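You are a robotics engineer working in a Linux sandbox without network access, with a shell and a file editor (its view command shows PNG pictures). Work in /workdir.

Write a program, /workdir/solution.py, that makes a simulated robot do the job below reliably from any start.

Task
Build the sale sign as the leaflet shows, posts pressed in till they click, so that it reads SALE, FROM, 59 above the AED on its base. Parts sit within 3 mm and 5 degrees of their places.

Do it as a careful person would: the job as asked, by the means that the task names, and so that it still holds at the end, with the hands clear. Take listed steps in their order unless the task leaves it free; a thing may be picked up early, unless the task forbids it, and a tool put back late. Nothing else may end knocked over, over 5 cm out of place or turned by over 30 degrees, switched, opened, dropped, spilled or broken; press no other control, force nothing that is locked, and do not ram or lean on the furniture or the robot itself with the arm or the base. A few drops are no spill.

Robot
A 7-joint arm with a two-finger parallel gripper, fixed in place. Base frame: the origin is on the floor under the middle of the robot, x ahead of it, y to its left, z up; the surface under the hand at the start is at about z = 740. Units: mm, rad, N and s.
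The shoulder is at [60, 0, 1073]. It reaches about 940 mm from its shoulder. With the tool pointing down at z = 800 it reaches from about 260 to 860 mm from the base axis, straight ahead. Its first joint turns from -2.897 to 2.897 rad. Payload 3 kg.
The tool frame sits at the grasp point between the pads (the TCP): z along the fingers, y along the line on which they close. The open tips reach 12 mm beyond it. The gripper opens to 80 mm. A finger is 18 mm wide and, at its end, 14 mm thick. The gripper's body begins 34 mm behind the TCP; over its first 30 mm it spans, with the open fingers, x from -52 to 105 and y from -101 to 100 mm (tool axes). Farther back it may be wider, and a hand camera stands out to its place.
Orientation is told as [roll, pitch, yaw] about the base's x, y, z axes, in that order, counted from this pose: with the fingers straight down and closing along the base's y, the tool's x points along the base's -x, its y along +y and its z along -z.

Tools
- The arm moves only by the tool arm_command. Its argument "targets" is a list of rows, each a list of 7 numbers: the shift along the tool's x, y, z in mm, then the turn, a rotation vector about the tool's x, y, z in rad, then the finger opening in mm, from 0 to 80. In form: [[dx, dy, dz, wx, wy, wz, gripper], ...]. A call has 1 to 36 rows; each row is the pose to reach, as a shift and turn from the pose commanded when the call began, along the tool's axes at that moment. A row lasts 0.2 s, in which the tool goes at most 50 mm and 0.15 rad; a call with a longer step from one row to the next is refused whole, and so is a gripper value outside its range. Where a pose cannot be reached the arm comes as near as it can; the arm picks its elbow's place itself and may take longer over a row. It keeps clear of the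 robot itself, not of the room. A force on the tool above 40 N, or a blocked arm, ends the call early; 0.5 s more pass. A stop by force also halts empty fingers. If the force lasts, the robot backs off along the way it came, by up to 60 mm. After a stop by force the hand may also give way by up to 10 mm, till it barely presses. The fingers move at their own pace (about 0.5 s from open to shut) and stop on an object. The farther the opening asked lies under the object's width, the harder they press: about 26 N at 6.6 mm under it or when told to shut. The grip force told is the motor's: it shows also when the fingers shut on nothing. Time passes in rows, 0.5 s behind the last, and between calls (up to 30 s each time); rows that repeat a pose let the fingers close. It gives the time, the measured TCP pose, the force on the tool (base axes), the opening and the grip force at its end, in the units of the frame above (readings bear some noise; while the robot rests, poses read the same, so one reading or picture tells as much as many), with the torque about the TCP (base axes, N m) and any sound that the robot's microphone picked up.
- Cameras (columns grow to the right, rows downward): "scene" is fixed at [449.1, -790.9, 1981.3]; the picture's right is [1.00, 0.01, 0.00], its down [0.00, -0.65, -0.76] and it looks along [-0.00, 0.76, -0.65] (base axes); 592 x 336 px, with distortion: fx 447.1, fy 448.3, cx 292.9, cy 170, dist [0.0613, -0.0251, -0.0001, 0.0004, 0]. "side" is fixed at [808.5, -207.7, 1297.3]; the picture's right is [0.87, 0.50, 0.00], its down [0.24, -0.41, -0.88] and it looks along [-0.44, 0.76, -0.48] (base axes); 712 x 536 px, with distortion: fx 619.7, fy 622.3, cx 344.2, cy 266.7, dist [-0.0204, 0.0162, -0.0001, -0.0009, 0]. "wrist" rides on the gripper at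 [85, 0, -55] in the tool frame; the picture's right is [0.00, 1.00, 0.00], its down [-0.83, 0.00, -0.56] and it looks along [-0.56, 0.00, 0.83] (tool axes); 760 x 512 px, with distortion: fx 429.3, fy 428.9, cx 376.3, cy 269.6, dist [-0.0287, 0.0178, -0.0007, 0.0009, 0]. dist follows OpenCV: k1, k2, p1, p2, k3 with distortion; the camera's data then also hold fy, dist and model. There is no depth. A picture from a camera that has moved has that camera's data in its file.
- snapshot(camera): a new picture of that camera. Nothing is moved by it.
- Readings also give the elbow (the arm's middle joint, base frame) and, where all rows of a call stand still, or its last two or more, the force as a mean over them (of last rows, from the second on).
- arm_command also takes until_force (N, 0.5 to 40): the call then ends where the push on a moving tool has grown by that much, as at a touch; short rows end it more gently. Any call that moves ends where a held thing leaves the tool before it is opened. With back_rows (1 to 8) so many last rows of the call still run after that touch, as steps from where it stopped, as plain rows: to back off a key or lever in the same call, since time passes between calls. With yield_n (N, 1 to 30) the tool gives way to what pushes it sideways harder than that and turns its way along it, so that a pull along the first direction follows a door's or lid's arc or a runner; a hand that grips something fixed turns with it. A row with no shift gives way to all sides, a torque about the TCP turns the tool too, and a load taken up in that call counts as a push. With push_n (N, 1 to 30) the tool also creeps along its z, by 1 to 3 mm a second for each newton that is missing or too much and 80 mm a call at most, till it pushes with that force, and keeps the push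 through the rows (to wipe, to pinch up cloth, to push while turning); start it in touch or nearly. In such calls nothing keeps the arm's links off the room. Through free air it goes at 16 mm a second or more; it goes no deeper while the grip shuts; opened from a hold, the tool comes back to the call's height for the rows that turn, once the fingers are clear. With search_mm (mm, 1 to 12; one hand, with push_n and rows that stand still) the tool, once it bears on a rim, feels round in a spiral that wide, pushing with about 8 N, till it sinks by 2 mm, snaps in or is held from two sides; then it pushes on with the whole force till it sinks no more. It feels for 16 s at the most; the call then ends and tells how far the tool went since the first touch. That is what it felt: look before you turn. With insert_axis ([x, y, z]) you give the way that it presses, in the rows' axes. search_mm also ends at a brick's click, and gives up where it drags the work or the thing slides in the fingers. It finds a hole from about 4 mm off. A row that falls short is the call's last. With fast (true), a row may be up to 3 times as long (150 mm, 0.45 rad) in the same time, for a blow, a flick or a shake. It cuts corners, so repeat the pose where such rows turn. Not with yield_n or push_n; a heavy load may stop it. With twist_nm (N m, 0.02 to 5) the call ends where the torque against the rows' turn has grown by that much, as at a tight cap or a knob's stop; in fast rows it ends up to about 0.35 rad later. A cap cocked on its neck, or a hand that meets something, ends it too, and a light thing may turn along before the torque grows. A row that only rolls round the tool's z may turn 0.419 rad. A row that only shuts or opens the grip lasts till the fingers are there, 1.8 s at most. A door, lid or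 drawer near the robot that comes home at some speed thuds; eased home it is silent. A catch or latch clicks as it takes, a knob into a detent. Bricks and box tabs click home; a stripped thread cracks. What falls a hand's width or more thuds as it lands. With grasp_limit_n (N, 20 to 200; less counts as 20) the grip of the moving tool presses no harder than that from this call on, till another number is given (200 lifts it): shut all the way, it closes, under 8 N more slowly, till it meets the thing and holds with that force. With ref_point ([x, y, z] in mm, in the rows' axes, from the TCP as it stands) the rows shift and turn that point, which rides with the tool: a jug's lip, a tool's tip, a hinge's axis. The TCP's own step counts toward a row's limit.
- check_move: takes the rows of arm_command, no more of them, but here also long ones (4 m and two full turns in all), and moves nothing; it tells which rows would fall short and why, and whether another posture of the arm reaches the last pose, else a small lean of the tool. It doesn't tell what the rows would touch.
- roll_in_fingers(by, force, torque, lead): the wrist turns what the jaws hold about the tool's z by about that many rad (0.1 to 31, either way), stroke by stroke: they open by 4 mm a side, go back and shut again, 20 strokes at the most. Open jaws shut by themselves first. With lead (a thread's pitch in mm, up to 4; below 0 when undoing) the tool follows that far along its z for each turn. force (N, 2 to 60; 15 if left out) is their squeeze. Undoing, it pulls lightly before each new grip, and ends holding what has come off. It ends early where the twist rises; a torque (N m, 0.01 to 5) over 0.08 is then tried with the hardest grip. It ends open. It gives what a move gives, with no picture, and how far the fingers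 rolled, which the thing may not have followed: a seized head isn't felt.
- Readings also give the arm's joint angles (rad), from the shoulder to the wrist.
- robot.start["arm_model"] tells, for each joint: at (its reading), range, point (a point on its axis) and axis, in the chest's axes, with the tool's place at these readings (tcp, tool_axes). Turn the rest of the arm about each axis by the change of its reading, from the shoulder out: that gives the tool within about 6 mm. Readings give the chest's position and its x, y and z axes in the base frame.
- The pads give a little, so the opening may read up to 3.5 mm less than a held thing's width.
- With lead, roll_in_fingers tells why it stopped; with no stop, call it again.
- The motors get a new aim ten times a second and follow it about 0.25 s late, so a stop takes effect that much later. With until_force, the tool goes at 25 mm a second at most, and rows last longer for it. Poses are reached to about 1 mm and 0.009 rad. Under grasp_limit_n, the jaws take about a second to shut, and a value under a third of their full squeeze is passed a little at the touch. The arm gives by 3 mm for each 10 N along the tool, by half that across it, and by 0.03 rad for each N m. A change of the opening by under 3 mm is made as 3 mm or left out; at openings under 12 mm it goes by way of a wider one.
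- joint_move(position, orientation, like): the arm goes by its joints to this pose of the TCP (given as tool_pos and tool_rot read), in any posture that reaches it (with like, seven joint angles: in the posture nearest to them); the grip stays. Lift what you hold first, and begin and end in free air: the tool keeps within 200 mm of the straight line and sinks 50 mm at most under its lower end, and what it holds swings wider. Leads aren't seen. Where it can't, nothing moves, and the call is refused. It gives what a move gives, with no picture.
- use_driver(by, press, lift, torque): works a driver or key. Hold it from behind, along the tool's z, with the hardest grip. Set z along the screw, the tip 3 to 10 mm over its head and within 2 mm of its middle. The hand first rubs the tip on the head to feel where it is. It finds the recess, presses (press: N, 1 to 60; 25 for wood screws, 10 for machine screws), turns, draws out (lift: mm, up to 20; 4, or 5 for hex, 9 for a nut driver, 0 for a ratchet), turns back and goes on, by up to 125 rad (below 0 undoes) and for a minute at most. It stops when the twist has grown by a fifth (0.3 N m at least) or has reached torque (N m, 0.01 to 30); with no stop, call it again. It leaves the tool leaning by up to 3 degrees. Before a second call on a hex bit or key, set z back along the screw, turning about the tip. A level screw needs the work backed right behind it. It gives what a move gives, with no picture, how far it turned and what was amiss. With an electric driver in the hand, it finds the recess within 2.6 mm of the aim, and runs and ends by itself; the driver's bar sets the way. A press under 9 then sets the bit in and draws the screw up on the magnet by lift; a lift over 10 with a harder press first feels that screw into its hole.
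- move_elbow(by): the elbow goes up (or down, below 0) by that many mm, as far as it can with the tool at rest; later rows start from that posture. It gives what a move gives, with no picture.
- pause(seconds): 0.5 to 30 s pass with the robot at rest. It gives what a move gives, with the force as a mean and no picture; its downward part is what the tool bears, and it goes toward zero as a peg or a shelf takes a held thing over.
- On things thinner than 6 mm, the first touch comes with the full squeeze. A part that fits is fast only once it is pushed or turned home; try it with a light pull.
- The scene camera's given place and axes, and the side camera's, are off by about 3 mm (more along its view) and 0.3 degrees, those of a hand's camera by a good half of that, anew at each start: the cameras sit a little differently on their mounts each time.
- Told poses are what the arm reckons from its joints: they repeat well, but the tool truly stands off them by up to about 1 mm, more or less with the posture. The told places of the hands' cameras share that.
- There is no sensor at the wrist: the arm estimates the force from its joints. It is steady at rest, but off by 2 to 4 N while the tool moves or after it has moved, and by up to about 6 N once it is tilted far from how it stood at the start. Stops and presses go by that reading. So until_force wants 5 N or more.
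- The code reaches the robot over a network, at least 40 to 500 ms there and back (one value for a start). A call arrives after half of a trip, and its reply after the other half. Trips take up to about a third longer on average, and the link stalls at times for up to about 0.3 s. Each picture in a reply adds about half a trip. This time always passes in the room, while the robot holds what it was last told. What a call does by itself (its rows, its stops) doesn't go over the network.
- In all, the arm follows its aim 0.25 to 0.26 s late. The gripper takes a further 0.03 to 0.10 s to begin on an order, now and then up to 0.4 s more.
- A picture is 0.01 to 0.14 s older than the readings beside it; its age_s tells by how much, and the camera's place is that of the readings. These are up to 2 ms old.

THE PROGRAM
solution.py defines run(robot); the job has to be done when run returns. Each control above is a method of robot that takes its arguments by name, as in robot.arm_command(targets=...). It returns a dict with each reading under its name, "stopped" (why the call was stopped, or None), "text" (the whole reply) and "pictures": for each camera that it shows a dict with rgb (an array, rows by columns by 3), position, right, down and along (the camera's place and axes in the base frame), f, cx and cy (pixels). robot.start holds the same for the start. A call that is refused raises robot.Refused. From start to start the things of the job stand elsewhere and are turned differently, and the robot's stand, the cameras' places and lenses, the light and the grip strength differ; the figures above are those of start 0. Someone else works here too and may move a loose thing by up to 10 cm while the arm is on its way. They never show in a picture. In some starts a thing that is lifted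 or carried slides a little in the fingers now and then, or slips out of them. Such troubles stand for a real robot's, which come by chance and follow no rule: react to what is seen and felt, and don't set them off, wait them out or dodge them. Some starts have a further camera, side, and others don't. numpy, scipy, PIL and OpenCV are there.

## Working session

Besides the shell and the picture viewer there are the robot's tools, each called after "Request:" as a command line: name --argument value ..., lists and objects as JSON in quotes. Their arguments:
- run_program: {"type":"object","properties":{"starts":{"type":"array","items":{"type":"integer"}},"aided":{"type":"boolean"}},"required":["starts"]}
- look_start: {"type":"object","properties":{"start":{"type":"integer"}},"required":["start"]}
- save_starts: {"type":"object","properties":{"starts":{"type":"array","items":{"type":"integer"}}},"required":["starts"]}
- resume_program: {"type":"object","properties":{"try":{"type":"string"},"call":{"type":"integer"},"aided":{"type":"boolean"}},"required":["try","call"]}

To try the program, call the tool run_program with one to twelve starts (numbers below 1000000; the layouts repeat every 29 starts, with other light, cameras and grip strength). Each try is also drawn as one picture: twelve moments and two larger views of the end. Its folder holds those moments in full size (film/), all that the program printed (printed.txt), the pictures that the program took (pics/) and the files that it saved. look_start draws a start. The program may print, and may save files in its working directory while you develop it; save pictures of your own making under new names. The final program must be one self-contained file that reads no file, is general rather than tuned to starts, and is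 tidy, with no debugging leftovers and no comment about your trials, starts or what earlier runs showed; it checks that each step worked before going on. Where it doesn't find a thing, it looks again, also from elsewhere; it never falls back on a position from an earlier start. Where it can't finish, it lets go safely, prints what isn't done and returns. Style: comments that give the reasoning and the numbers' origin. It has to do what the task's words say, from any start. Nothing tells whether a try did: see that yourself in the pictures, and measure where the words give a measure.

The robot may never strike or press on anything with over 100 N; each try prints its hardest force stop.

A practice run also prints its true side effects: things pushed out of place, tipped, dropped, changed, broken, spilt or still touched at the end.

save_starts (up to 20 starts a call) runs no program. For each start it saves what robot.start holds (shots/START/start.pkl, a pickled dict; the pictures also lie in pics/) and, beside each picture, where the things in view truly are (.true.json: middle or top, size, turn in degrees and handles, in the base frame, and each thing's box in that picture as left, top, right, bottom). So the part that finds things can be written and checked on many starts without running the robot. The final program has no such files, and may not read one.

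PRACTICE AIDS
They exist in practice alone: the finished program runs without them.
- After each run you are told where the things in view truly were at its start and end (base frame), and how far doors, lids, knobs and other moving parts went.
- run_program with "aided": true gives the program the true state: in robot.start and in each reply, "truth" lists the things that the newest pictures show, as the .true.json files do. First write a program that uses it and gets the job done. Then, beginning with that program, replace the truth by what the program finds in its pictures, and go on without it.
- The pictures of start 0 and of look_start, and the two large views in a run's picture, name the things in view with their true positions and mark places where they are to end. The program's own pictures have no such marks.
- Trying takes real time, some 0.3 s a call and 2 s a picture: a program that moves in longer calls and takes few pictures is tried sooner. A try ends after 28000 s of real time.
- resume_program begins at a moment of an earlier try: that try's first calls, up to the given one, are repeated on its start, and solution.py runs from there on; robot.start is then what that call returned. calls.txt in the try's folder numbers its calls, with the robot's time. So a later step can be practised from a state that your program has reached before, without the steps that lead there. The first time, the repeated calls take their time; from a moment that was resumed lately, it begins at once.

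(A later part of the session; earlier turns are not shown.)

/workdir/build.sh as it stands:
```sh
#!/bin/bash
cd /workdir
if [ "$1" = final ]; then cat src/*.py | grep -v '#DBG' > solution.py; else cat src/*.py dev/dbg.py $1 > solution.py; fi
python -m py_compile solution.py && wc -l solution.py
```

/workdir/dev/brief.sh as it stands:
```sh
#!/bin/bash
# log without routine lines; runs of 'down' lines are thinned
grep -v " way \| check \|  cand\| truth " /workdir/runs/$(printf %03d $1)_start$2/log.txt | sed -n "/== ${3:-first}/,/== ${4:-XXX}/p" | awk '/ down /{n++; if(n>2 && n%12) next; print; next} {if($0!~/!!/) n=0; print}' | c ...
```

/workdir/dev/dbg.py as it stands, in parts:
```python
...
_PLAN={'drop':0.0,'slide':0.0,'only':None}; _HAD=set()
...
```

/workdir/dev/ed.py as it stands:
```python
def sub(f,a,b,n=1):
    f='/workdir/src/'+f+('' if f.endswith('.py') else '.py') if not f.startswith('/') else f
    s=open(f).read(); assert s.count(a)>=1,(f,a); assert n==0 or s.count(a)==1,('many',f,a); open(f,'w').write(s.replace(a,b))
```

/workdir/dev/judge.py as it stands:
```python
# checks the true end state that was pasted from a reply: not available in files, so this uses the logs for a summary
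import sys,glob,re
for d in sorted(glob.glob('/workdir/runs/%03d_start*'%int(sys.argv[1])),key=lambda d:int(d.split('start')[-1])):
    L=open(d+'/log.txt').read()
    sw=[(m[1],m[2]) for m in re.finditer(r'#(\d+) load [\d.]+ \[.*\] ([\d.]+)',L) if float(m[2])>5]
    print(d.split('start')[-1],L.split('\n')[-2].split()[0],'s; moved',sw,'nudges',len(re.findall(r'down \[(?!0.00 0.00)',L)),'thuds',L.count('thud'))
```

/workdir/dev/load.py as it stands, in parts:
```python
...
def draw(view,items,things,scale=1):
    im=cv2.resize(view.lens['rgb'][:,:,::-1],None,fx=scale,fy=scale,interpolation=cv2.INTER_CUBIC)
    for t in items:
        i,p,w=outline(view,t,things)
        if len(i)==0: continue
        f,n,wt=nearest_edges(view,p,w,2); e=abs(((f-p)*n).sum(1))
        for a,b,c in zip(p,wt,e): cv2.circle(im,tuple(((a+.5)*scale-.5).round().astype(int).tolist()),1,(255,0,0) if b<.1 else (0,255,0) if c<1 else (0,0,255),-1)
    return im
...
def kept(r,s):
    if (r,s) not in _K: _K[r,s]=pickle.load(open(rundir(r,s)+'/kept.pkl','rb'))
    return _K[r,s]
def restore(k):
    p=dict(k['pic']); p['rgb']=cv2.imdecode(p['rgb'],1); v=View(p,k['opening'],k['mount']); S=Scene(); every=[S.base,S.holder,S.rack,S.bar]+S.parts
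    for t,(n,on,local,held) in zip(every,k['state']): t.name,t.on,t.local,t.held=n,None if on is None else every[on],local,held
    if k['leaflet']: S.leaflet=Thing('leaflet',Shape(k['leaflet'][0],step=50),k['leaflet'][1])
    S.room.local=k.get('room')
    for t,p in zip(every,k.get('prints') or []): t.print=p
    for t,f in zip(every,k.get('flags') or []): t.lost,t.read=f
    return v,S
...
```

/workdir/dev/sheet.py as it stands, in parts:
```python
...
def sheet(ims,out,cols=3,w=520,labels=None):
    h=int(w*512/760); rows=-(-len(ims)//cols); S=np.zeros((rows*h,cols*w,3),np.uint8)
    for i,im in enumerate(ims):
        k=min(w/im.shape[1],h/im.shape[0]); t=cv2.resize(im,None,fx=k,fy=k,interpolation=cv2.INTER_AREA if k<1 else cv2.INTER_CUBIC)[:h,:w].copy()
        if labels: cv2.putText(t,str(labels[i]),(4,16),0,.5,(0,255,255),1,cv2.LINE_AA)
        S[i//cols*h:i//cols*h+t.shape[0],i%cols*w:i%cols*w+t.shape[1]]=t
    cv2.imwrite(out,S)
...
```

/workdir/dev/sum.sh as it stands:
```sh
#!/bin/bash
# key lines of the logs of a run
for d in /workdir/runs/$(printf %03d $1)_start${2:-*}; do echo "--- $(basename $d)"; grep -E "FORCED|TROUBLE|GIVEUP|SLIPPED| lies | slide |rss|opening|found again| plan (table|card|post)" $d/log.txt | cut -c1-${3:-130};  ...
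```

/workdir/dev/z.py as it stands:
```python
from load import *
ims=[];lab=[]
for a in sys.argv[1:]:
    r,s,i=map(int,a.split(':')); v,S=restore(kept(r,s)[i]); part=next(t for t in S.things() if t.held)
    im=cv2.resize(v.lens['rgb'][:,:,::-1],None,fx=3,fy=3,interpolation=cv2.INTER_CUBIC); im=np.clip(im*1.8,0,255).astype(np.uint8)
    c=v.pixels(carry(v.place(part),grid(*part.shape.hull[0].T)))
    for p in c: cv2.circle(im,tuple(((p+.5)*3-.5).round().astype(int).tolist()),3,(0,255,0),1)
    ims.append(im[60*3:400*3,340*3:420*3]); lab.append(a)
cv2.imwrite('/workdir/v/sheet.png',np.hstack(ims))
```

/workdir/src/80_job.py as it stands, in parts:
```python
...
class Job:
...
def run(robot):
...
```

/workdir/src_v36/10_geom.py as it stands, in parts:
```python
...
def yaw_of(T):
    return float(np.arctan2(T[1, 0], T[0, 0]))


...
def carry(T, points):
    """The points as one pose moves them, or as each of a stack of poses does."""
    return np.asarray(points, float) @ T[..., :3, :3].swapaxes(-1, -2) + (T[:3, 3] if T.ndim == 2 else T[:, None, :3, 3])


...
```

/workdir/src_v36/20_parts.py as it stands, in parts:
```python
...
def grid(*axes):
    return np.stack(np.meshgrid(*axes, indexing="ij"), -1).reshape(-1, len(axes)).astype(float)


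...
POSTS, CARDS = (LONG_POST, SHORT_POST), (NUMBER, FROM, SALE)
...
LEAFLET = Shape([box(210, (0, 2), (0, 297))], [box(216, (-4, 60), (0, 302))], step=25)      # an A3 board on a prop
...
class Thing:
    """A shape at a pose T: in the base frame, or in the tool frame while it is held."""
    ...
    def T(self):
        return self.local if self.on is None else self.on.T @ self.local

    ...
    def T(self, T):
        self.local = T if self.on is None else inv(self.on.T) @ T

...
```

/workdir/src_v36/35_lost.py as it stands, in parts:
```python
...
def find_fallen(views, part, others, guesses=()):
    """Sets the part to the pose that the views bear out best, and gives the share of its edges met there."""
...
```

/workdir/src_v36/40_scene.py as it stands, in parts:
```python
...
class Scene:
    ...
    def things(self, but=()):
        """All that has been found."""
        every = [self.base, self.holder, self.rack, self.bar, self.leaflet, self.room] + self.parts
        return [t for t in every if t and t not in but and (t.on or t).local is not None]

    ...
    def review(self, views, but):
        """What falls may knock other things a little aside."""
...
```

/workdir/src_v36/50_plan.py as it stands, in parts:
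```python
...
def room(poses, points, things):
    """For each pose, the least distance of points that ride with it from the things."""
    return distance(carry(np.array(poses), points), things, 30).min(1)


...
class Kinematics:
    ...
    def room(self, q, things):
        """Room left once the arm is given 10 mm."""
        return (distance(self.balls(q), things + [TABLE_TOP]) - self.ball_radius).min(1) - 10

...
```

View /workdir/runs/037_start91/film.png

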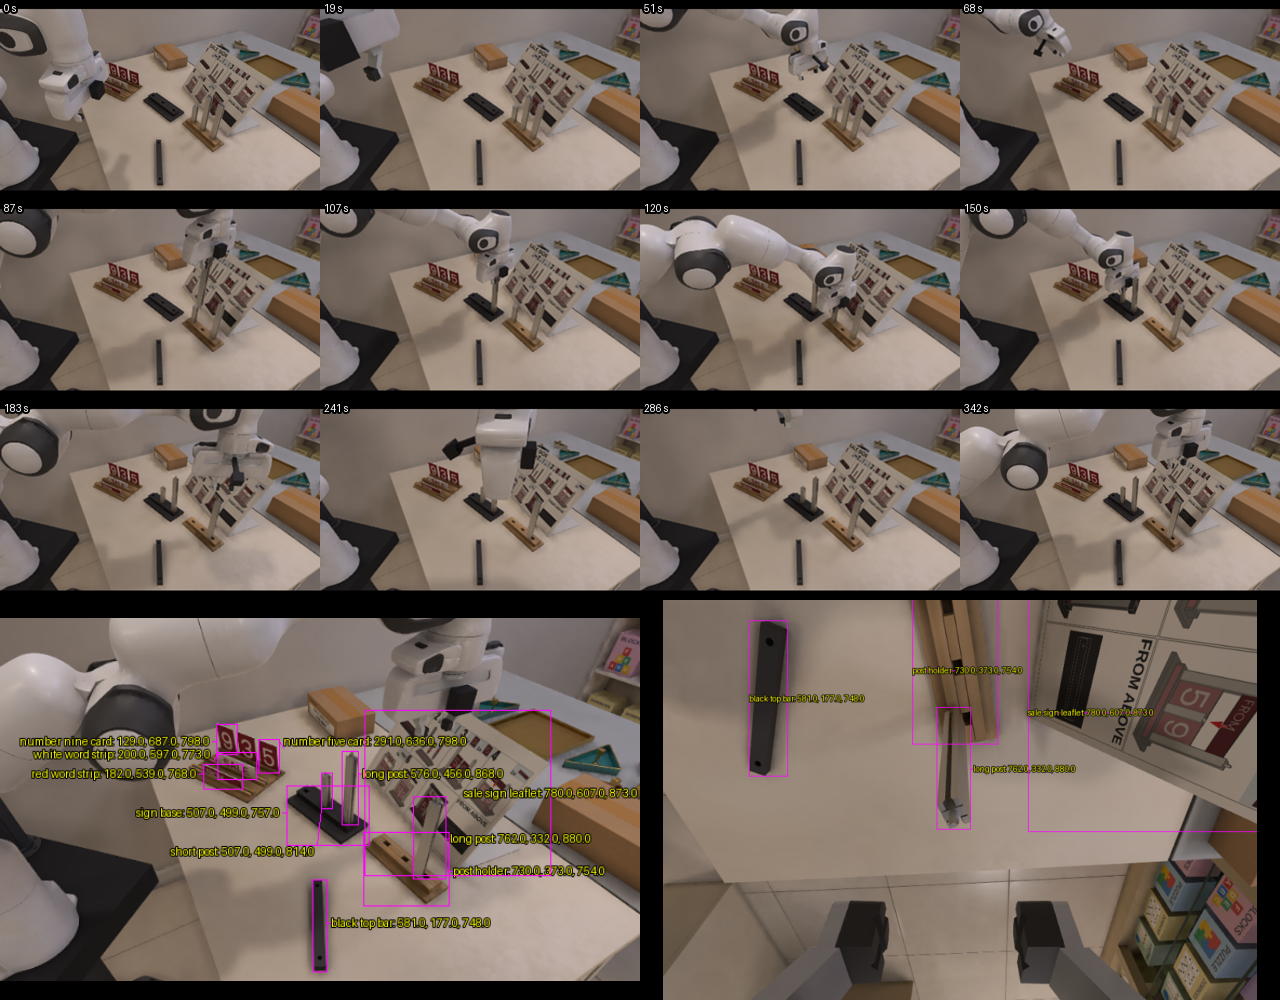

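```bash
cd /workdir && sed -n 1,76p src/35_lost.py; grep -n " found \|TROUBLE\|GIVEUP" runs/037_start91/log.txt | cut -c1-120; cat dev/case.py
```

```text
# ----------------------------------------------------------------------------
# Finding a part that has fallen and may lie any way
# ----------------------------------------------------------------------------

SHARED = 0.6        # among many edges, some will fit anything: those of known things count for this much less


def known_edges(view, things):
    """A mask of the pixels that lie on the edges or the print of these things, or on the fingers."""
    mask = np.zeros(view.image.shape[:2], np.float32)
    blocks = [carry(inv(CAMERA @ view.mount), grid(*block.T)) for block in finger_boxes(view.opening)]
    blocks += [carry(view.place(t), t.shape.skin) for t in things if t.name == "leaflet" or t.shape in CARDS]
    blocks += [carry(view.place(t), skin(ROOM.boxes[1:], 50)) for t in things if t.shape is ROOM]
    for block in blocks:
        if (block[:, 2] > 20).any():
            cv2.fillConvexPoly(mask, cv2.convexHull(view.pixels(block[block[:, 2] > 20]).round().astype(np.int32)), 1)
    for thing in things:
        _, pixels, way = outline(view, thing, things)
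        cv2.polylines(mask, np.stack([pixels - 3 * way, pixels + 3 * way], 1).round().astype(np.int32), False, 1, 4)
    return mask


def strange_strokes(view, known, things):
    """Straight edges in the picture that no known thing accounts for: their two ends in pixels."""
    image = view.image
    channels = (255 * np.sqrt(image.mean(-1) / 255), 128 + 2 * (image[..., 0] - image[..., 2]))   # light, and hue
    found = [cv2.createLineSegmentDetector().detect(np.clip(c, 0, 255).astype(np.uint8))[0] for c in channels]
    ends = np.vstack([np.zeros((0, 1, 4))] + [f for f in found if f is not None]).reshape(-1, 2, 2)
    ends = ends[norm(ends[:, 1] - ends[:, 0], axis=1) > 18]
    if not len(ends):
        return ends
    points = np.linspace(ends[:, 0], ends[:, 1], 9, axis=1)
    eye, way = view.rays(points[:, 4])
    foot = eye + way * (TABLE - eye[2]) / np.minimum(way[:, 2:], -0.01)
    open_table = view.shows(carry(inv(view.told @ view.mount), foot), [t for t in things if t.name == "leaflet"])
    ends = ends[open_table & (view.read(known, points).mean(1) < 0.7)]
    return ends[np.argsort(-norm(ends[:, 1] - ends[:, 0], axis=1))[:40]]


def in_the_open(points, things):
    """Which points lie over the table, off its rim, and clear of the leaflet, the wall and the carton."""
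    room = next(t for t in things if t.shape is ROOM)
    return ((abs(carry(inv(room.T), points)[:, :2]) < TABLE_HALF - 10).all(1)
            & (distance(points, [t for t in things if t.name in ("leaflet", "room")]) > 6))


def strange_lines(views, known, things):
    """Those edges in space, the clearest first: both ends slide along their rays till the other views agree."""
    heights = np.r_[np.arange(0, 60, 2.0), np.arange(60, 270, 4.0)]
    heights = TABLE + grid(heights, heights)
    lines = []
    for view, own in zip(views, known):
        for stroke in strange_strokes(view, own, things):
            eye, way = view.rays(stroke)
            ends = eye + way * ((heights - eye[2]) / np.minimum(way[:, 2], -0.01))[..., None]
            length = norm(ends[:, 1] - ends[:, 0], axis=1)
            fits = (length < LONG + 15) & in_the_open(ends.mean(1), things)
            if not fits.any():
                continue
            ends, length, agree = ends[fits], length[fits], []
            for other, mask in zip(views, known):
                if other is not view:
                    pixels = other.project(np.linspace(ends[:, 0], ends[:, 1], 8, axis=1).reshape(-1, 3)).reshape(-1, 8, 2)
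                    shown = other.edginess(pixels, unit(pixels[:, -1:] - pixels[:, :1]), 0.8)
                    agree.append((shown * (1 - SHARED * other.read(mask, pixels))).mean(1))
            score = np.sort(agree, axis=0)[-3:].mean(0) - 0.0003 * (ends[..., 2].mean(1) - TABLE)
            best = score.argmax()
            lines.append((score[best] * np.sqrt(length[best]), ends[best]))
    return [ends for _, ends in sorted(lines, key=lambda line: -line[0])]


def poses_along(line, shape):
    """All poses in which one of the shape's long edges runs along this line, and it stays above the table."""
    way, length, poses = unit(line[1] - line[0]), norm(line[1] - line[0]), []
    level = unit(np.cross(UP + (0.01, 0, 0), way))
    frame = pose(line.mean(0), np.array([way, level, np.cross(way, level)]).T)
77:  174 #27 TROUBLE the second long post slipped out of the fingers
110:  190 #30 found 3 0.39 [762.0 335.1 878.4] ()
144:  222 #35 found 5 0.45 [762.8 333.1 881.0] ()
176:  255 #38 found 3 0.32 [758.1 330.9 883.4] ()
211:  295 #44 found 6 0.42 [762.2 334.4 880.4] ()
243:  325 #47 found 3 0.33 [758.1 337.5 880.0] ()
244:  325 #47 GIVEUP cannot find the second long post
import load
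from load import *
START=pickle.load(open(glob.glob('/workdir/shots/*/start.pkl')[0],'rb'))
def job_at(r,s,i):
    class R: start=START
    K=kept(r,s); v,S=restore(K[i]); J=Job(R); J.scene=S; J.planner=Planner(J.kinematics,S); J.arm.q=K[i]['q']; J.arm.T=J.arm.aim=K[i]['T']
    if S.room.local is None: S.room.local=find_table([restore(k)[0] for k in K[:6]],J.kinematics.shoulder,S.fixtures())
    if S.numbers[0].print is None:
        for k in K[::-1]:
            if k.get('prints'):
                for t,p in zip([S.base,S.holder,S.rack,S.bar]+S.parts,k['prints']): t.print=p
                break
    five,nine=(next(c for c in S.numbers if c.name==n) for n in '59'); base=S.base; outer=(-POST_X,POST_X)
    J.steps=[post_step(S.posts[0], base, outer), post_step(S.posts[1], base, [0]), post_step(S.posts[2], base, outer),card_step(five, base, -POST_X / 2, 0), card_step(nine, base, POST_X / 2, 0),card_step(S.strips[0], base, 0, 100), card_step(S.strips[1], base, 0, 140), bar_step(S.bar, base)]
    return J,v
```

```bash
cd /workdir/dev && cat > e.py <<'EOF'
from ed import sub
sub('35_lost','''        stick = half[1:].min() > 2         # a stick comes to rest on a face; a card may lean any way
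        rolls = np.arange(0, 2 * np.pi, np.pi / 2 / (1 if stick else int(half[1:].max() / 2)))
''','''        stick = half[1:].min() > 2         # a stick comes to rest on a face, unless it stands; a card may lean any way
        rolls = np.arange(0, 2 * np.pi, np.pi / 2 / ((6 if abs(way[2]) > STEEP else 1) if stick else int(half[1:].max() / 2)))
''')
sub('35_lost','''SHARED = 0.6 ''','''STEEP = 0.5         # the sine of the slope from which a long part is said to stand
SHARED = 0.6 ''')
sub('35_lost','''    for reach, blur in ((14, 1.2), (5, 0.8)):
        steps = np.linspace(-reach, reach, 21)
''','''    stands = shape.size.min() > 4 and abs(part.T[2, k]) > STEEP
    for reach, blur in ((14, 1.2), (5, 0.8)):
        steps = np.linspace(-reach, reach, 21)
        spins = np.linspace(-0.4, 0.4, 11) if stands else [0]
''')
sub('35_lost','''((grid([0], steps, steps, [0], [0], [0]), 0), (swings, half)''','''((grid([0], steps, steps, spins, [0], [0]), 0), (swings, half)''')
sub('35_lost','''(0.02 if shape.size.min() > 4 else 0.05, 0.02, 0.02)''','''(0.05 if stands or shape in CARDS else 0.02, 0.02, 0.02)''')
sub('35_lost','''    stands = shape.size.min() > 4 and abs''','''    stands = shape not in CARDS and abs''')
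EOF
python e.py; cat > t_s.py <<'EOF'
from case import *
r,s=map(int,sys.argv[1:3]); name=sys.argv[3]
for a in sys.argv[4:]:
    I=list(map(int,a.split(','))); K=kept(r,s); views=[restore(K[i])[0] for i in I]; S=restore(K[I[-1]])[1]
    part=next(p for p in S.parts+[S.bar] if p.name==name); last=part.T; part.on=None; part.local=None; part.held=False
    S.review(views,part); t=time.time(); sh=find_fallen(views,part,S.things(),[last])
    print(a,round(sh,2),carry(part.T,(part.shape.low+part.shape.high)/2).round(1),part.T[2,:3].round(2),np.degrees(yaw_of(part.T)).round(1),round(time.time()-t,1))
    sheet([draw(v,[part],S.things()) for v in views[:3]],'/workdir/v/sheet.png',3,560,I[:3])
EOF
python t_s.py 37 91 "second long post" 28,29,30 31,32,33,34,35 45,46,47 36,37,38
```

```text
28,29,30 0.63 [761.3 334.1 880.6] [0. 0. 1.] -26.7 15.3
31,32,33,34,35 0.61 [759.  333.1 882.5] [0.01 0.01 1.  ] -26.5 20.8
45,46,47 0.65 [761.4 334.  880.4] [-0.  0.  1.] -26.1 16.7
36,37,38 0.62 [761.3 334.  880.4] [-0.  0.  1.] -26.5 13.6
```

View /workdir/v/sheet.png

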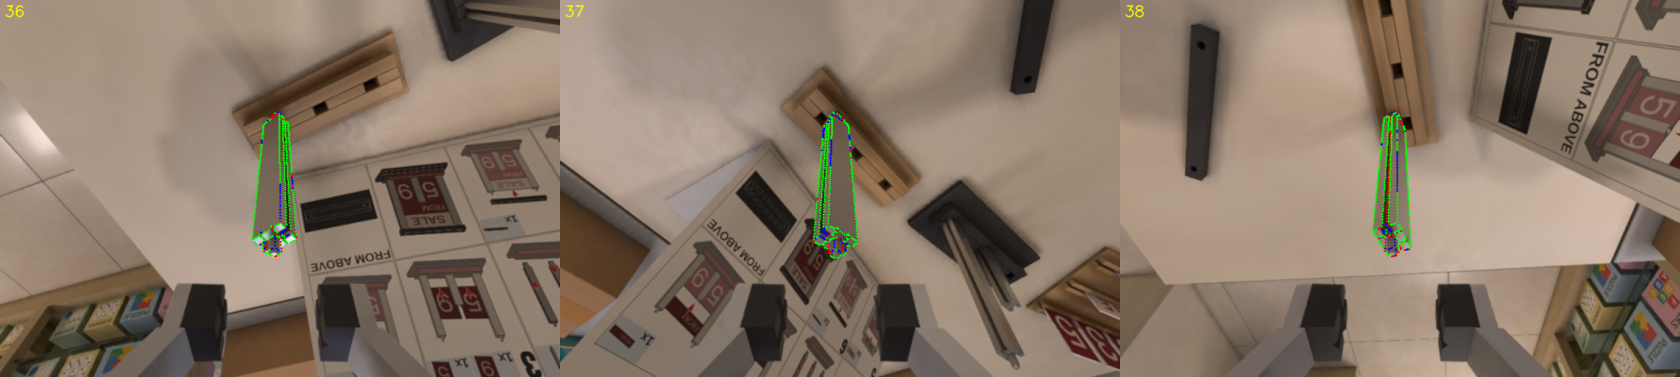

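```bash
cd /workdir && ls dev /tmp/*.py | tr '\n' ' '; grep -ln "resum\|kept.pkl" dev/* | tr '\n' ' '; echo; awk '$0 ~ /17[0-9]\.[0-9]/' runs/037_start91/calls.txt | cut -c1-140 | head; head -3 runs/037_start91/calls.txt | cut -c1-200
```

```text
/tmp/col.py /tmp/e1.py /tmp/exp.py /tmp/kin.py /tmp/p.py /tmp/t.py /tmp/x.py  dev: brief.sh case.py cases.pkl cases.txt common.py crop.py dbg.py e.py ed.py ef.py exp1.py exp2.py exp3.py g1.py g2.py judge.py lasts.py lay.py leaflets.pkl lint.py load.py mk2.py mk_cases.py mk_h.py mk_l.py mk_p.py mkexp.py mount0.pkl pair.py probes.py sheet.py show.py sum.sh t1.py t_balls.py t_c.py t_d.py t_dims.py t_e.py t_f.py t_g.py t_h.py t_h2.py t_h3.py t_h4.py t_held.py t_l.py t_l2.py t_lost.py t_ly.py t_mem.py t_mem2.py t_p.py t_p2.py t_p3.py t_plan.py t_q.py t_q2.py t_route.py t_s.py t_seed.py t_shift.py t_slip.py t_surv.py t_t.py t_t2.py t_table.py t_tidy.py t_wall.py t_x.py t_z.py world.py z.py zoom.py dev/dbg.py dev/load.py dev/mk_cases.py dev/mk_h.py dev/mk_l.py dev/mk_p.py dev/probes.py dev/t_table.py 
90 172.2 s arm_command
91 174.4 s pause
92 175.6 s arm_command
93 178.3 s joint_move
94 179.6 s pause
95 179.8 s snapshot
1 0.2 s snapshot
2 1.9 s arm_command
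3 3.7 s joint_move
```

```bash
cd /workdir && cat > dev/mkres.py <<'EOF'
# writes /tmp/r.py: a dev-only run() that takes up a logged try at picture i, for use with resume_program
import sys,pickle,base64,glob
r,s,i=map(int,sys.argv[1:4]); K=pickle.load(open(glob.glob(f'/workdir/runs/{r:03d}_start{s}')[0]+'/kept.pkl','rb')); k=dict(K[i]); k.pop('pic'); k.pop('truth')
k['prints']=next((x['prints'] for x in K[::-1] if x.get('prints')),None)
start=pickle.load(open(glob.glob('/workdir/shots/*/start.pkl')[0],'rb'))
open('/tmp/r.py','w').write('''
import base64
_K=_pk.loads(base64.b64decode(%r))
def _survey(self):
    k=_K; S=self.scene; every=[S.base,S.holder,S.rack,S.bar]+S.parts
    for t,(n,on,local,held) in zip(every,k['state']): t.name,t.on,t.local,t.held=n,None if on is None else every[on],local,False
    S.leaflet=Thing('leaflet',LEAFLET,k['leaflet'][1]); S.room.local=k['room']; self.mount=k['mount']
    for t,p in zip(every,k.get('prints') or []): t.print=p
    for t,f in zip(every,k['flags']): t.lost,t.read=f
    self.done=[t for t in every if t.on is S.base]; self.arm.grip=0.0 if self.arm.opening<2 else self.arm.opening
    return True
Job.survey=_survey; Job.read_cards=Job.arrange=lambda self: True
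_adv=Job.advance
Job.advance=lambda self,step,later: step.part in self.done or _adv(self,step,later)
_PLAN.update(%s)
'''%(base64.b64encode(pickle.dumps(k)),sys.argv[4] if len(sys.argv)>4 else ''))
EOF
python dev/mkres.py 37 91 28 "until='5'" && ./build.sh /tmp/r.py
```

```text
2380 solution.py
```

Request:
resume_program --try "037_start91" --call 91

```text
start 91: the program ran to its end; ended at 289 s after 42 calls; force stops 0; side effects: none; picture: runs/038_start91/film.png
truly, at the start (base frame, mm): sign base middle [507.0, 499.0, 757.0], turned 148.0 degrees; number nine card middle [129.0, 687.0, 798.0], turned -17.0 degrees; number five card middle [291.0, 636.0, 798.0], turned -17.0 degrees; red word strip middle [182.0, 539.0, 768.0], turned -17.0 degrees; white word strip middle [200.0, 597.0, 773.0], turned -17.0 degrees; black top bar middle [581.0, 177.0, 748.0], turned -72.0 degrees; long post middle [730.0, 373.0, 862.0], turned -38.0 degrees; short post middle [683.0, 410.0, 809.0], turned -38.0 degrees; long post middle [777.0, 336.0, 862.0], turned -38.0 degrees
truly, at the end (base frame, mm): sign base middle [507.0, 499.0, 757.0], turned 148.0 degrees; number nine card middle [129.0, 687.0, 798.0], turned -17.0 degrees; number five card middle [291.0, 636.0, 798.0], turned -17.0 degrees; red word strip middle [182.0, 539.0, 768.0], turned -17.0 degrees; white word strip middle [200.0, 597.0, 773.0], turned -17.0 degrees; black top bar middle [581.0, 177.0, 748.0], turned -72.0 degrees; long post middle [576.0, 456.0, 868.0], turned -32.0 degrees; short post middle [507.0, 499.0, 814.0], turned -32.0 degrees; long post middle [438.0, 542.0, 868.0], turned 148.0 degrees; number three card middle [210.0, 662.0, 798.0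], turned -17.0 degrees; card rack middle [191.0, 602.0, 751.0], turned -17.0 degrees; sale sign leaflet middle [780.0, 607.0, 873.0], turned -50.0 degrees; post holder middle [730.0, 373.0, 754.0], turned -38.0 degrees
Not in place: 5, 9, FROM, SALE, top bar.
```

```bash
cd /workdir && ./build.sh >/dev/null; python dev/judge.py 37; for s in 92 96 97 98 99; do dev/sum.sh 37 $s 140; done; dev/brief.sh 37 98 short second 130 | grep -v " off \| held " | head -70
```

```text
88 456 s; moved [] nudges 0 thuds 0
89 472 s; moved [] nudges 0 thuds 0
90 450 s; moved [] nudges 0 thuds 0
91 342 s; moved [] nudges 0 thuds 0
92 713 s; moved [('55', '5.14'), ('80', '12.18')] nudges 7 thuds 0
93 492 s; moved [] nudges 0 thuds 0
94 424 s; moved [] nudges 0 thuds 0
95 500 s; moved [('52', '12.79'), ('53', '9.92')] nudges 0 thuds 0
96 728 s; moved [('47', '7.88')] nudges 0 thuds 0
97 540 s; moved [] nudges 0 thuds 2
98 1139 s; moved [('19', '14.34'), ('62', '21.00'), ('63', '20.19'), ('75', '20.27'), ('79', '6.13'), ('86', '5.54'), ('94', '8.70')] nudges 5 thuds 2
99 562 s; moved [] nudges 0 thuds 0
--- 037_start92
  451 #68 lies None True [-0.69 -0.00 0.73] [396.1 499.6 940.5]
  540 #80 SLIPPED
  713 #102 rss 292
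--- 037_start96
  178 #32 slide card rack [0.00 -70.0 0.00] 38 [0.00 0.00 -1.00]
  211 #34 found again card rack [0.58 -1.34 0.00]
  230 #37 TROUBLE the 5 slipped out of the fingers
  269 #43 lies None True [0.68 -0.14 0.72] [411.3 701.1 810.8]
  269 #43 plan table 2.68 [30.1 -3.98 50.0] [-0.91 0.12 -0.39] [566.6 76.5 0.00] [-0.91 0.12 -0.39]
  347 #56 lies None False [0.00 1.00 0.00] [562.1 25.7 741.5]
  347 #56 plan card rack 3.66 [0.00 11.7 69.5] [0.00 -1.00 0.00] [-108.0 -62.5 8.00] [0.44 0.90 0.00]
  474 #70 lies card rack True [-0.00 -0.00 1.00] [218.1 651.6 798.4]
  696 #112 slide card rack [-0.91 54.8 0.00] 38 [0.00 0.00 -1.00]
  721 #114 found again card rack [-0.11 -0.36 0.00]
  728 #115 rss 334
--- 037_start97
  172 #27 TROUBLE the second long post slipped out of the fingers
  212 #33 lies None True [0.00 1.00 0.00] [467.4 296.8 748.0]
  457 #76 TROUBLE the top bar slipped out of the fingers
  490 #82 lies None True [0.00 0.00 1.00] [505.0 346.2 748.0]
  540 #91 rss 287
--- 037_start98
  120 #19 SLIPPED
  150 #22 TROUBLE the short post slipped out of the fingers
  196 #28 lies None True [0.00 1.00 0.00] [605.8 396.3 748.0]
  196 #28 plan table 4.10 [0.00 7.00 11.0] [0.00 -1.00 0.00] [604.9 -5.85 8.00] [0.00 0.00 -1.00]
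  229 #29 TROUBLE the short post is not where it was
  277 #35 lies None True [0.00 1.00 0.00] [605.9 396.3 748.0]
  277 #35 plan table 4.11 [0.00 7.00 11.0] [0.00 -1.00 0.00] [604.9 -5.85 8.00] [0.00 0.00 -1.00]
  379 #46 lies None True [0.00 -1.00 0.00] [654.0 -5.74 748.0]
  423 #50 TROUBLE the short post slipped out of the fingers
  460 #56 lies None True [0.00 -1.00 0.00] [642.3 -6.14 748.0]
  524 #63 TROUBLE the short post has shifted in the fingers
  601 #75 SLIPPED
  624 #79 TROUBLE the 5 has shifted in the fingers
  806 #109 TROUBLE the 9 slipped out of the fingers
  848 #115 lies None True [0.00 -1.00 0.00] [342.2 408.7 741.5]
  848 #115 plan card rack 3.18 [0.00 -11.7 69.5] [0.00 1.00 0.00] [-108.0 -62.5 8.00] [0.72 0.69 0.00]
  942 #128 lies card rack True [0.00 -0.00 1.00] [112.2 665.3 798.5]
 1139 #165 rss 397
--- 037_start99
  194 #25 TROUBLE the second long post slipped out of the fingers
  243 #31 lies post holder True [-0.00 -0.00 1.00] [683.3 365.5 864.8]
  562 #79 rss 283
  104 #16 == short post
  104 #16 plan base 1.48 [0.00 0.00 85.0] [0.00 0.00 -1.00] [0.00 0.00 34.0] [0.00 0.00 -1.00]
  120 #19 load 0.84 [-0.01 0.41 14.1 -8.68 -8.03 2.84] 14.34
  120 #19 SLIPPED
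  124 #19 down [0.00 0.00] True 0.51 0
  126 #19 plan base 1.49 [0.00 0.00 85.0] [0.00 0.00 -1.00] [0.00 0.00 34.0] [0.00 0.00 -1.00]
  140 #22 load 0.80 [-0.02 0.32 0.06 -6.17 -6.28 2.94] 1.05
  147 #22   LEG [0.54 0.36 0.04 1.87 -0.01 0.93 1.16] [0.31 0.49 0.70 1.45 -0.32 1.31 -3.41] [0.39 0.45 0.47 1.60 -0.21 1.17 -1.76
  150 #22 TROUBLE the short post slipped out of the fingers
  150 #22 search short post [532.7 464.6 807.2]
  166 #25 found 3 0.74 [598.0 400.0 748.4] ()
  196 #28 found 3 0.64 [597.9 400.9 748.9] ()
  196 #28 lies None True [0.00 1.00 0.00] [605.8 396.3 748.0]
  196 #28 plan table 4.10 [0.00 7.00 11.0] [0.00 -1.00 0.00] [604.9 -5.85 8.00] [0.00 0.00 -1.00]
  229 #29 TROUBLE the short post is not where it was
  229 #29 search short post [605.8 396.3 748.0]
  249 #32 found 3 0.72 [597.1 399.9 748.8] ()
  277 #35 found 3 0.77 [597.7 400.5 748.4] ()
  277 #35 lies None True [0.00 1.00 0.00] [605.9 396.3 748.0]
  277 #35 plan table 4.11 [0.00 7.00 11.0] [0.00 -1.00 0.00] [604.9 -5.85 8.00] [0.00 0.00 -1.00]
  322 #38 load 0.54 [-0.11 0.35 -0.83 -1.84 4.82 -6.66] 1.30
  333 #39 load 0.56 [0.04 0.35 -0.87 -1.46 4.66 -5.15] 1.31
  337 #40 down [0.00 0.00] False 4.08 4.00
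  339 #40 search short post [653.9 -5.85 748.0]
  357 #43 found 3 0.70 [644.7 -6.19 748.6] ()
  379 #46 found 3 0.71 [644.9 -5.70 748.3] ()
  379 #46 lies None True [0.00 -1.00 0.00] [654.0 -5.74 748.0]
  379 #46 plan base 0.59 [0.00 -9.82 49.0] [0.00 0.70 -0.72] [0.00 0.00 34.0] [-0.67 0.18 -0.72]
  418 #50 load 0.68 [0.15 0.18 0.04 -8.33 -16.4 3.22] 0.99
  423 #50 TROUBLE the short post slipped out of the fingers
  423 #50 search short post [656.2 -5.29 749.1]
  440 #53 found 3 0.63 [633.5 -6.49 747.4] ()
  460 #56 found 3 0.68 [633.3 -6.09 748.2] ()
  460 #56 lies None True [0.00 -1.00 0.00] [642.3 -6.14 748.0]
  460 #56 plan base 0.59 [0.00 -9.82 49.0] [0.00 0.70 -0.72] [0.00 0.00 34.0] [-0.67 0.18 -0.72]
  500 #60 load 0.56 [0.30 0.38 0.03 1.33 0.18 -1.00] 0.55
  509 #61 load 0.67 [0.29 0.34 0.05 -0.28 -0.19 0.34] 0.47
  520 #62 load 0.73 [14.7 0.30 14.9 -5.52 -42.3 0.85] 21.00
  524 #63 load 0.69 [-14.3 0.53 -14.2 3.90 12.0 -2.54] 20.19
  524 #63 TROUBLE the short post has shifted in the fingers
  525 #64 load 0.67 [0.13 0.28 -0.23 -3.94 -0.53 1.36] 0.57
  532 #65 load 0.66 [0.03 0.54 -0.07 8.77 -1.57 -2.97] 0.98
  538 #66 down [0.00 0.00] True 2.03 0.00
  540 #66   !! (heard: snap)
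  540 #66 press 20 True
  542 #66 == second long post
```

```bash
cd /workdir && dev/brief.sh 37 92 SALE "top bar" 130 | head -75; echo; grep -n "#29 " runs/037_start98/log.txt | cut -c1-120; dev/brief.sh 37 98 5 9 130 | grep -v " off " | head -60
```

```text
  521 #77 == SALE
  521 #77 plan base 0.78 [57.0 -0.00 43.0] [0.00 0.00 -1.00] [0.00 0.00 174.0] [0.00 0.00 -1.00]
  538 #79 grasp off [-0.88 0.41 -0.34 24.6 -3.28 1.11] 2.90
  540 #80 held (0.38 0.56) [0.22 8.80 24.5]
  540 #80 load 0.56 [0.22 0.94 8.80 -0.00 24.5 0.00] 12.18
  540 #80 SLIPPED
  543 #80 down [0.00 0.00] True 12.82 0
  548 #80 down [0.00 1.50] True 10.73 0
  581 #81 held (0.71 0.88) [0.33 -0.77 -20.7]
  581 #81 load 0.88 [0.33 0.94 -0.77 -0.00 -20.7 0.00] 3.73
  585 #82 held (0.88 0.94) [0.50 -0.88 -18.6]
  585 #82 load 0.88 [-0.33 0.94 0.04 0.00 -4.61 0.00] 1.25
  585 #82 off [0.57 -0.30 8.46 0.07 5.69 3.68]
  587 #83 off [-0.29 -0.01 2.92 -0.73 4.65 -4.72]
  591 #83 down [0.00 0.00] True -0.09 0.00
  594 #83 plan base 0.86 [57.0 -0.00 43.0] [0.00 0.00 -1.00] [0.00 0.00 174.0] [0.00 0.00 -1.00]
  606 #85 grasp off [-1.12 -0.47 0.11 6.16 1.38 4.08] 2.90
  608 #86 held (0.80 0.86) [-0.06 -0.51 5.05]
  608 #86 load 0.80 [-0.15 0.94 0.00 0.00 -2.16 -0.00] 1.01
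  613 #87 held (0.83 0.80) [0.31 -0.74 -5.39]
  613 #87 load 0.83 [-0.11 0.94 -0.30 0.00 0.83 -0.00] 1.00
  619 #88 held (0.81 0.80) [0.22 -0.69 -2.67]
  619 #88 load 0.81 [-0.11 0.94 -0.36 -0.00 1.72 -0.00] 1.02
  619 #88 off [0.79 -0.30 8.38 -3.27 -0.98 8.99]
  622 #89 off [0.60 0.93 2.77 1.81 0.36 -3.64]
  624 #90 off [-0.58 0.26 1.79 1.38 0.51 -6.00]
  626 #91 unmoved 0.98
  632 #91 down [0.00 0.00] True 0.04 0.00
  641 #92 seated SALE (0.97 0)
  641 #92 == top bar

132:  229 #29 check short post 0.37 [-0.08 0.00 -0.50 0.00 -0.37 0.00]
133:  229 #29 TROUBLE the short post is not where it was
134:  229 #29 search short post [605.8 396.3 748.0]
135:  229 #29 way 2 (970 1149) [0.63 0.24 -0.00 1.65 0.00 1.40 -0.00]
  583 #72 == 5
  583 #72 plan base 1.63 [-4.00 0.00 93.0] [0.00 0.00 -1.00] [-41.0 0.00 34.0] [0.00 0.00 -1.00]
  601 #75 held (0.40 0.80) [-0.10 15.9 81.0]
  601 #75 load 0.80 [-0.10 0.41 15.9 0.00 81.0 0.00] 20.27
  601 #75 SLIPPED
  604 #75 down [0.00 0.00] False -3.48 0
  606 #75 plan base 1.63 [-4.00 0.00 93.0] [0.00 0.00 -1.00] [-41.0 0.00 34.0] [0.00 0.00 -1.00]
  618 #78 held (0.70 0.76) [0.25 2.73 17.9]
  618 #78 load 0.70 [0.19 0.41 -0.15 0.00 0.94 0.00] 0.53
  624 #79 held (0.53 0.81) [0.36 3.03 38.9]
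  624 #79 load 0.81 [0.36 0.41 3.03 0.00 38.9 0.00] 6.13
  624 #79 TROUBLE the 5 has shifted in the fingers
  626 #80 held (0.82 0.77) [0.02 -0.44 -14.0]
  626 #80 load 0.82 [-0.03 0.41 -0.09 0.00 -3.72 0.00] 0.62
  631 #81 held (0.67 0.78) [0.03 -0.47 -12.7]
  631 #81 load 0.78 [0.03 0.41 -0.47 0.00 -12.7 0.00] 1.61
  636 #83 unmoved 0.98
  642 #83 down [0.00 0.00] True 115.93 72.00
  649 #84 unmoved 0.40
  649 #84 held (0.82 0.82) [0.55 0.01 0.67]
  649 #84 load 0.82 [0.55 0.41 0.02 0.00 0.99 0.00] 0.77
  649 #84 down [-0.75 -1.30] True 188.22 72.00
  653 #85 unmoved 0.15
  653 #85 held (0.82 0.80) [0.19 -0.23 -26.7]
  653 #85 load 0.82 [0.73 0.41 0.10 0.00 0.23 0.00] 0.86
  658 #85 down [-1.50 0.00] True 138.57 72.00
  664 #86 unmoved 0.07
  664 #86 held (0.26 0.42) [0.08 -0.05 -53.1]
  664 #86 load 0.42 [0.08 0.41 -0.05 0.00 -53.1 0.00] 5.54
  668 #87 held (0.82 0.82) [-0.16 -0.05 -8.02]
  668 #87 load 0.82 [-0.15 0.41 -0.05 0.00 -6.50 0.00] 0.94
  673 #88 held (0.79 0.79) [-0.18 -0.06 -7.49]
  673 #88 load 0.79 [-0.17 0.41 -0.07 0.00 -6.06 0.00] 0.91
  678 #90 unmoved 0.98
  682 #90 down [0.00 0.00] True 134.88 68.00
  689 #91 unmoved 0.76
  689 #91 down [-0.75 -1.30] True 190.12 68.00
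  694 #92 unmoved 0.50
  694 #92 held (0.72 0.74) [0.11 -0.24 -22.0]
  694 #92 load 0.72 [0.51 0.41 0.04 0.00 0.07 0.00] 0.66
  698 #92 down [-1.50 0.00] True 139.41 68.00
  704 #93 unmoved 0.13
  704 #93 held (0.68 0.74) [0.37 -0.13 -55.2]
  704 #93 load 0.68 [0.39 0.41 -0.07 0.00 0.88 0.00] 0.64
  707 #93 down [-0.75 1.30] True 160.06 68.00
  712 #94 unmoved 0.05
  712 #94 held (0.32 0.43) [-0.12 -0.18 -80.9]
  712 #94 load 0.43 [-0.12 0.41 -0.18 0.00 -80.9 0.00] 8.70
  720 #95 held (0.83 0.82) [-0.00 0.60 11.2]
  720 #95 load 0.83 [0.64 0.41 -0.15 0.00 6.49 0.00] 1.37
  727 #96 held (0.67 0.57) [0.02 -2.91 95.7]
  727 #96 load 0.67 [0.03 0.41 -0.07 0.00 0.12 0.00] 0.42
  732 #97 down [0.00 0.00] False -2.80 0.00
  734 #97 plan base 1.63 [-4.00 0.00 93.0] [0.00 0.00 -1.00] [-41.0 0.00 34.0] [0.00 0.00 -1.00]
  748 #100 held (0.95 0.96) [0.06 -0.17 1.62]
  748 #100 load 0.95 [0.04 0.41 -0.18 0.00 0.71 0.00] 0.47
  754 #101 held (0.98 0.96) [0.11 0.34 10.6]
  754 #101 load 0.98 [0.65 0.41 -0.30 0.00 5.38 0.00] 1.31
  760 #102 held (0.97 0.96) [0.23 0.21 10.4]
  760 #102 load 0.97 [0.66 0.41 -0.30 0.00 6.50 0.00] 1.42
```

```bash
cd /workdir && grep " mount \| load " runs/037_start92/log.txt | head -14 | cut -c1-120; dev/brief.sh 37 92 FROM SALE 130 | head -60; cd dev; python z.py 37:92:52 37:92:54 37:92:55 37:92:56 37:92:57 37:92:59
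```

```text
   62 #9 mount 4 0.77 [-1.50 -0.06 -1.19 -0.07 -0.91 -0.23]
   94 #13 load 0.71 [0.18 1.07 -0.05 4.97 1.69 -4.76] 1.21
  101 #14 load 0.85 [0.10 1.07 -0.07 4.21 -1.29 -4.33] 1.19
  105 #15 load 0.84 [0.19 1.07 -0.12 4.02 -1.51 -4.72] 1.21
  140 #21 load 0.83 [0.14 0.99 -0.09 4.29 -0.92 6.23] 1.15
  151 #22 load 0.83 [0.18 1.02 -0.11 3.66 -0.99 2.64] 1.13
  157 #23 load 0.86 [0.23 1.00 -0.15 4.11 -1.64 5.01] 1.16
  190 #27 load 0.78 [-0.03 1.09 -0.00 4.76 1.13 -3.42] 1.19
  197 #28 load 0.79 [-0.11 1.10 0.04 3.88 1.20 -3.65] 1.20
  201 #29 load 0.78 [-0.11 1.08 0.01 3.82 0.36 -1.82] 1.16
  235 #35 load 0.78 [0.13 0.94 -0.09 0.00 -1.34 -0.00] 0.96
  241 #36 load 0.75 [0.19 0.94 -0.42 -0.00 0.71 -0.00] 1.07
  247 #37 load 0.70 [0.05 0.94 -0.41 -0.00 1.77 -0.00] 1.07
  290 #43 load 0.61 [-0.18 0.94 0.03 -0.00 -1.66 0.00] 1.00
  328 #48 == FROM
  328 #48 plan base 1.25 [15.0 -0.00 33.0] [0.00 0.00 -1.00] [0.00 0.00 134.0] [0.00 0.00 -1.00]
  344 #50 grasp off [-0.65 -0.12 -0.47 3.88 -3.72 1.83] 2.90
  347 #51 held (0.73 0.80) [0.23 -0.85 -6.88]
  347 #51 load 0.73 [0.05 0.94 -0.32 -0.00 -3.93 0.00] 1.16
  352 #52 held (0.37 0.39) [0.13 -0.87 0.11]
  352 #52 load 0.37 [-0.02 0.94 -0.43 -0.00 1.62 0.00] 1.08
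  358 #53 held (0.38 0.39) [0.28 -0.79 -10.5]
  358 #53 load 0.38 [-0.02 0.94 -0.38 -0.00 1.58 0.00] 1.05
  358 #53 off [0.78 0.45 8.10 -0.98 -2.73 2.73]
  361 #54 off [0.39 0.24 3.11 -1.16 -2.61 2.68]
  364 #55 unmoved 0.43
  364 #55 held (0.47 0.59) [0.96 -0.61 53.0]
  364 #55 load 0.59 [0.96 0.94 -0.61 0.00 53.0 0.00] 5.14
  369 #56 held (0.66 0.47) [-0.89 3.65 -3.96]
  369 #56 load 0.66 [0.12 0.94 -0.38 -0.00 1.18 -0.00] 1.06
  375 #57 held (0.58 0.42) [-0.91 -0.30 -49.4]
  375 #57 load 0.58 [0.01 0.94 -0.44 -0.00 1.19 -0.00] 1.07
  375 #57 off [0.90 -0.85 8.28 -0.91 2.44 3.01]
  377 #58 off [0.12 0.48 3.05 4.58 -3.63 -4.73]
  380 #59 unmoved -0.05
  380 #59 held (0.64 0.76) [0.48 -0.59 -41.8]
  380 #59 load 0.76 [0.48 0.94 -0.59 -0.00 -41.8 -0.00] 4.54
  384 #59 down [0.00 0.00] True 67.06 36.00
  389 #60 unmoved -0.09
  389 #60 held (0.56 0.53) [0.30 0.28 16.4]
  389 #60 load 0.56 [0.48 0.94 0.31 -0.00 -0.93 -0.00] 1.13
  395 #60 down [-0.75 -1.30] True 39.86 36.00
  404 #61 seated FROM (0.41 -4)
  404 #61 search FROM [390.0 491.7 894.0]
  408 #62 seated FROM (0.41 -4)
  428 #65 found 3 1.18 [396.0 499.7 940.4] ()
  451 #68 found 3 1.13 [396.1 499.6 940.5] ()
  451 #68 orient (0.78 0.00 -0.29 0.00)
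  451 #68 lies None True [-0.69 -0.00 0.73] [396.1 499.6 940.5]
  451 #68 plan base 4.82 [-57.0 0.00 33.0] [0.00 0.00 -1.00] [0.00 0.00 134.0] [0.00 0.00 -1.00]
  479 #71 grasp off [0.39 0.02 0.88 -0.07 0.57 6.49] 2.60
  482 #72 held (0.75 0.78) [0.98 -0.56 26.7]
  482 #72 load 0.75 [0.15 0.94 -0.44 0.00 4.75 0.00] 1.13
  491 #73 held (0.63 0.64) [0.42 -0.53 8.25]
  491 #73 load 0.63 [0.38 0.94 -0.51 0.00 5.86 0.00] 1.27
  496 #74 held (0.70 0.71) [0.55 -0.70 4.20]
  496 #74 load 0.70 [0.35 0.94 -0.50 0.00 5.94 0.00] 1.25
  496 #74 off [-0.24 0.54 7.86 1.64 5.76 -0.59]
  499 #75 off [-0.16 0.23 3.09 -5.19 1.28 -0.01]
  502 #76 unmoved 1.00
  506 #76 down [0.00 0.00] False 44.41 44.00
  521 #77 seated FROM (0.83 0)
  521 #77 == SALE
```

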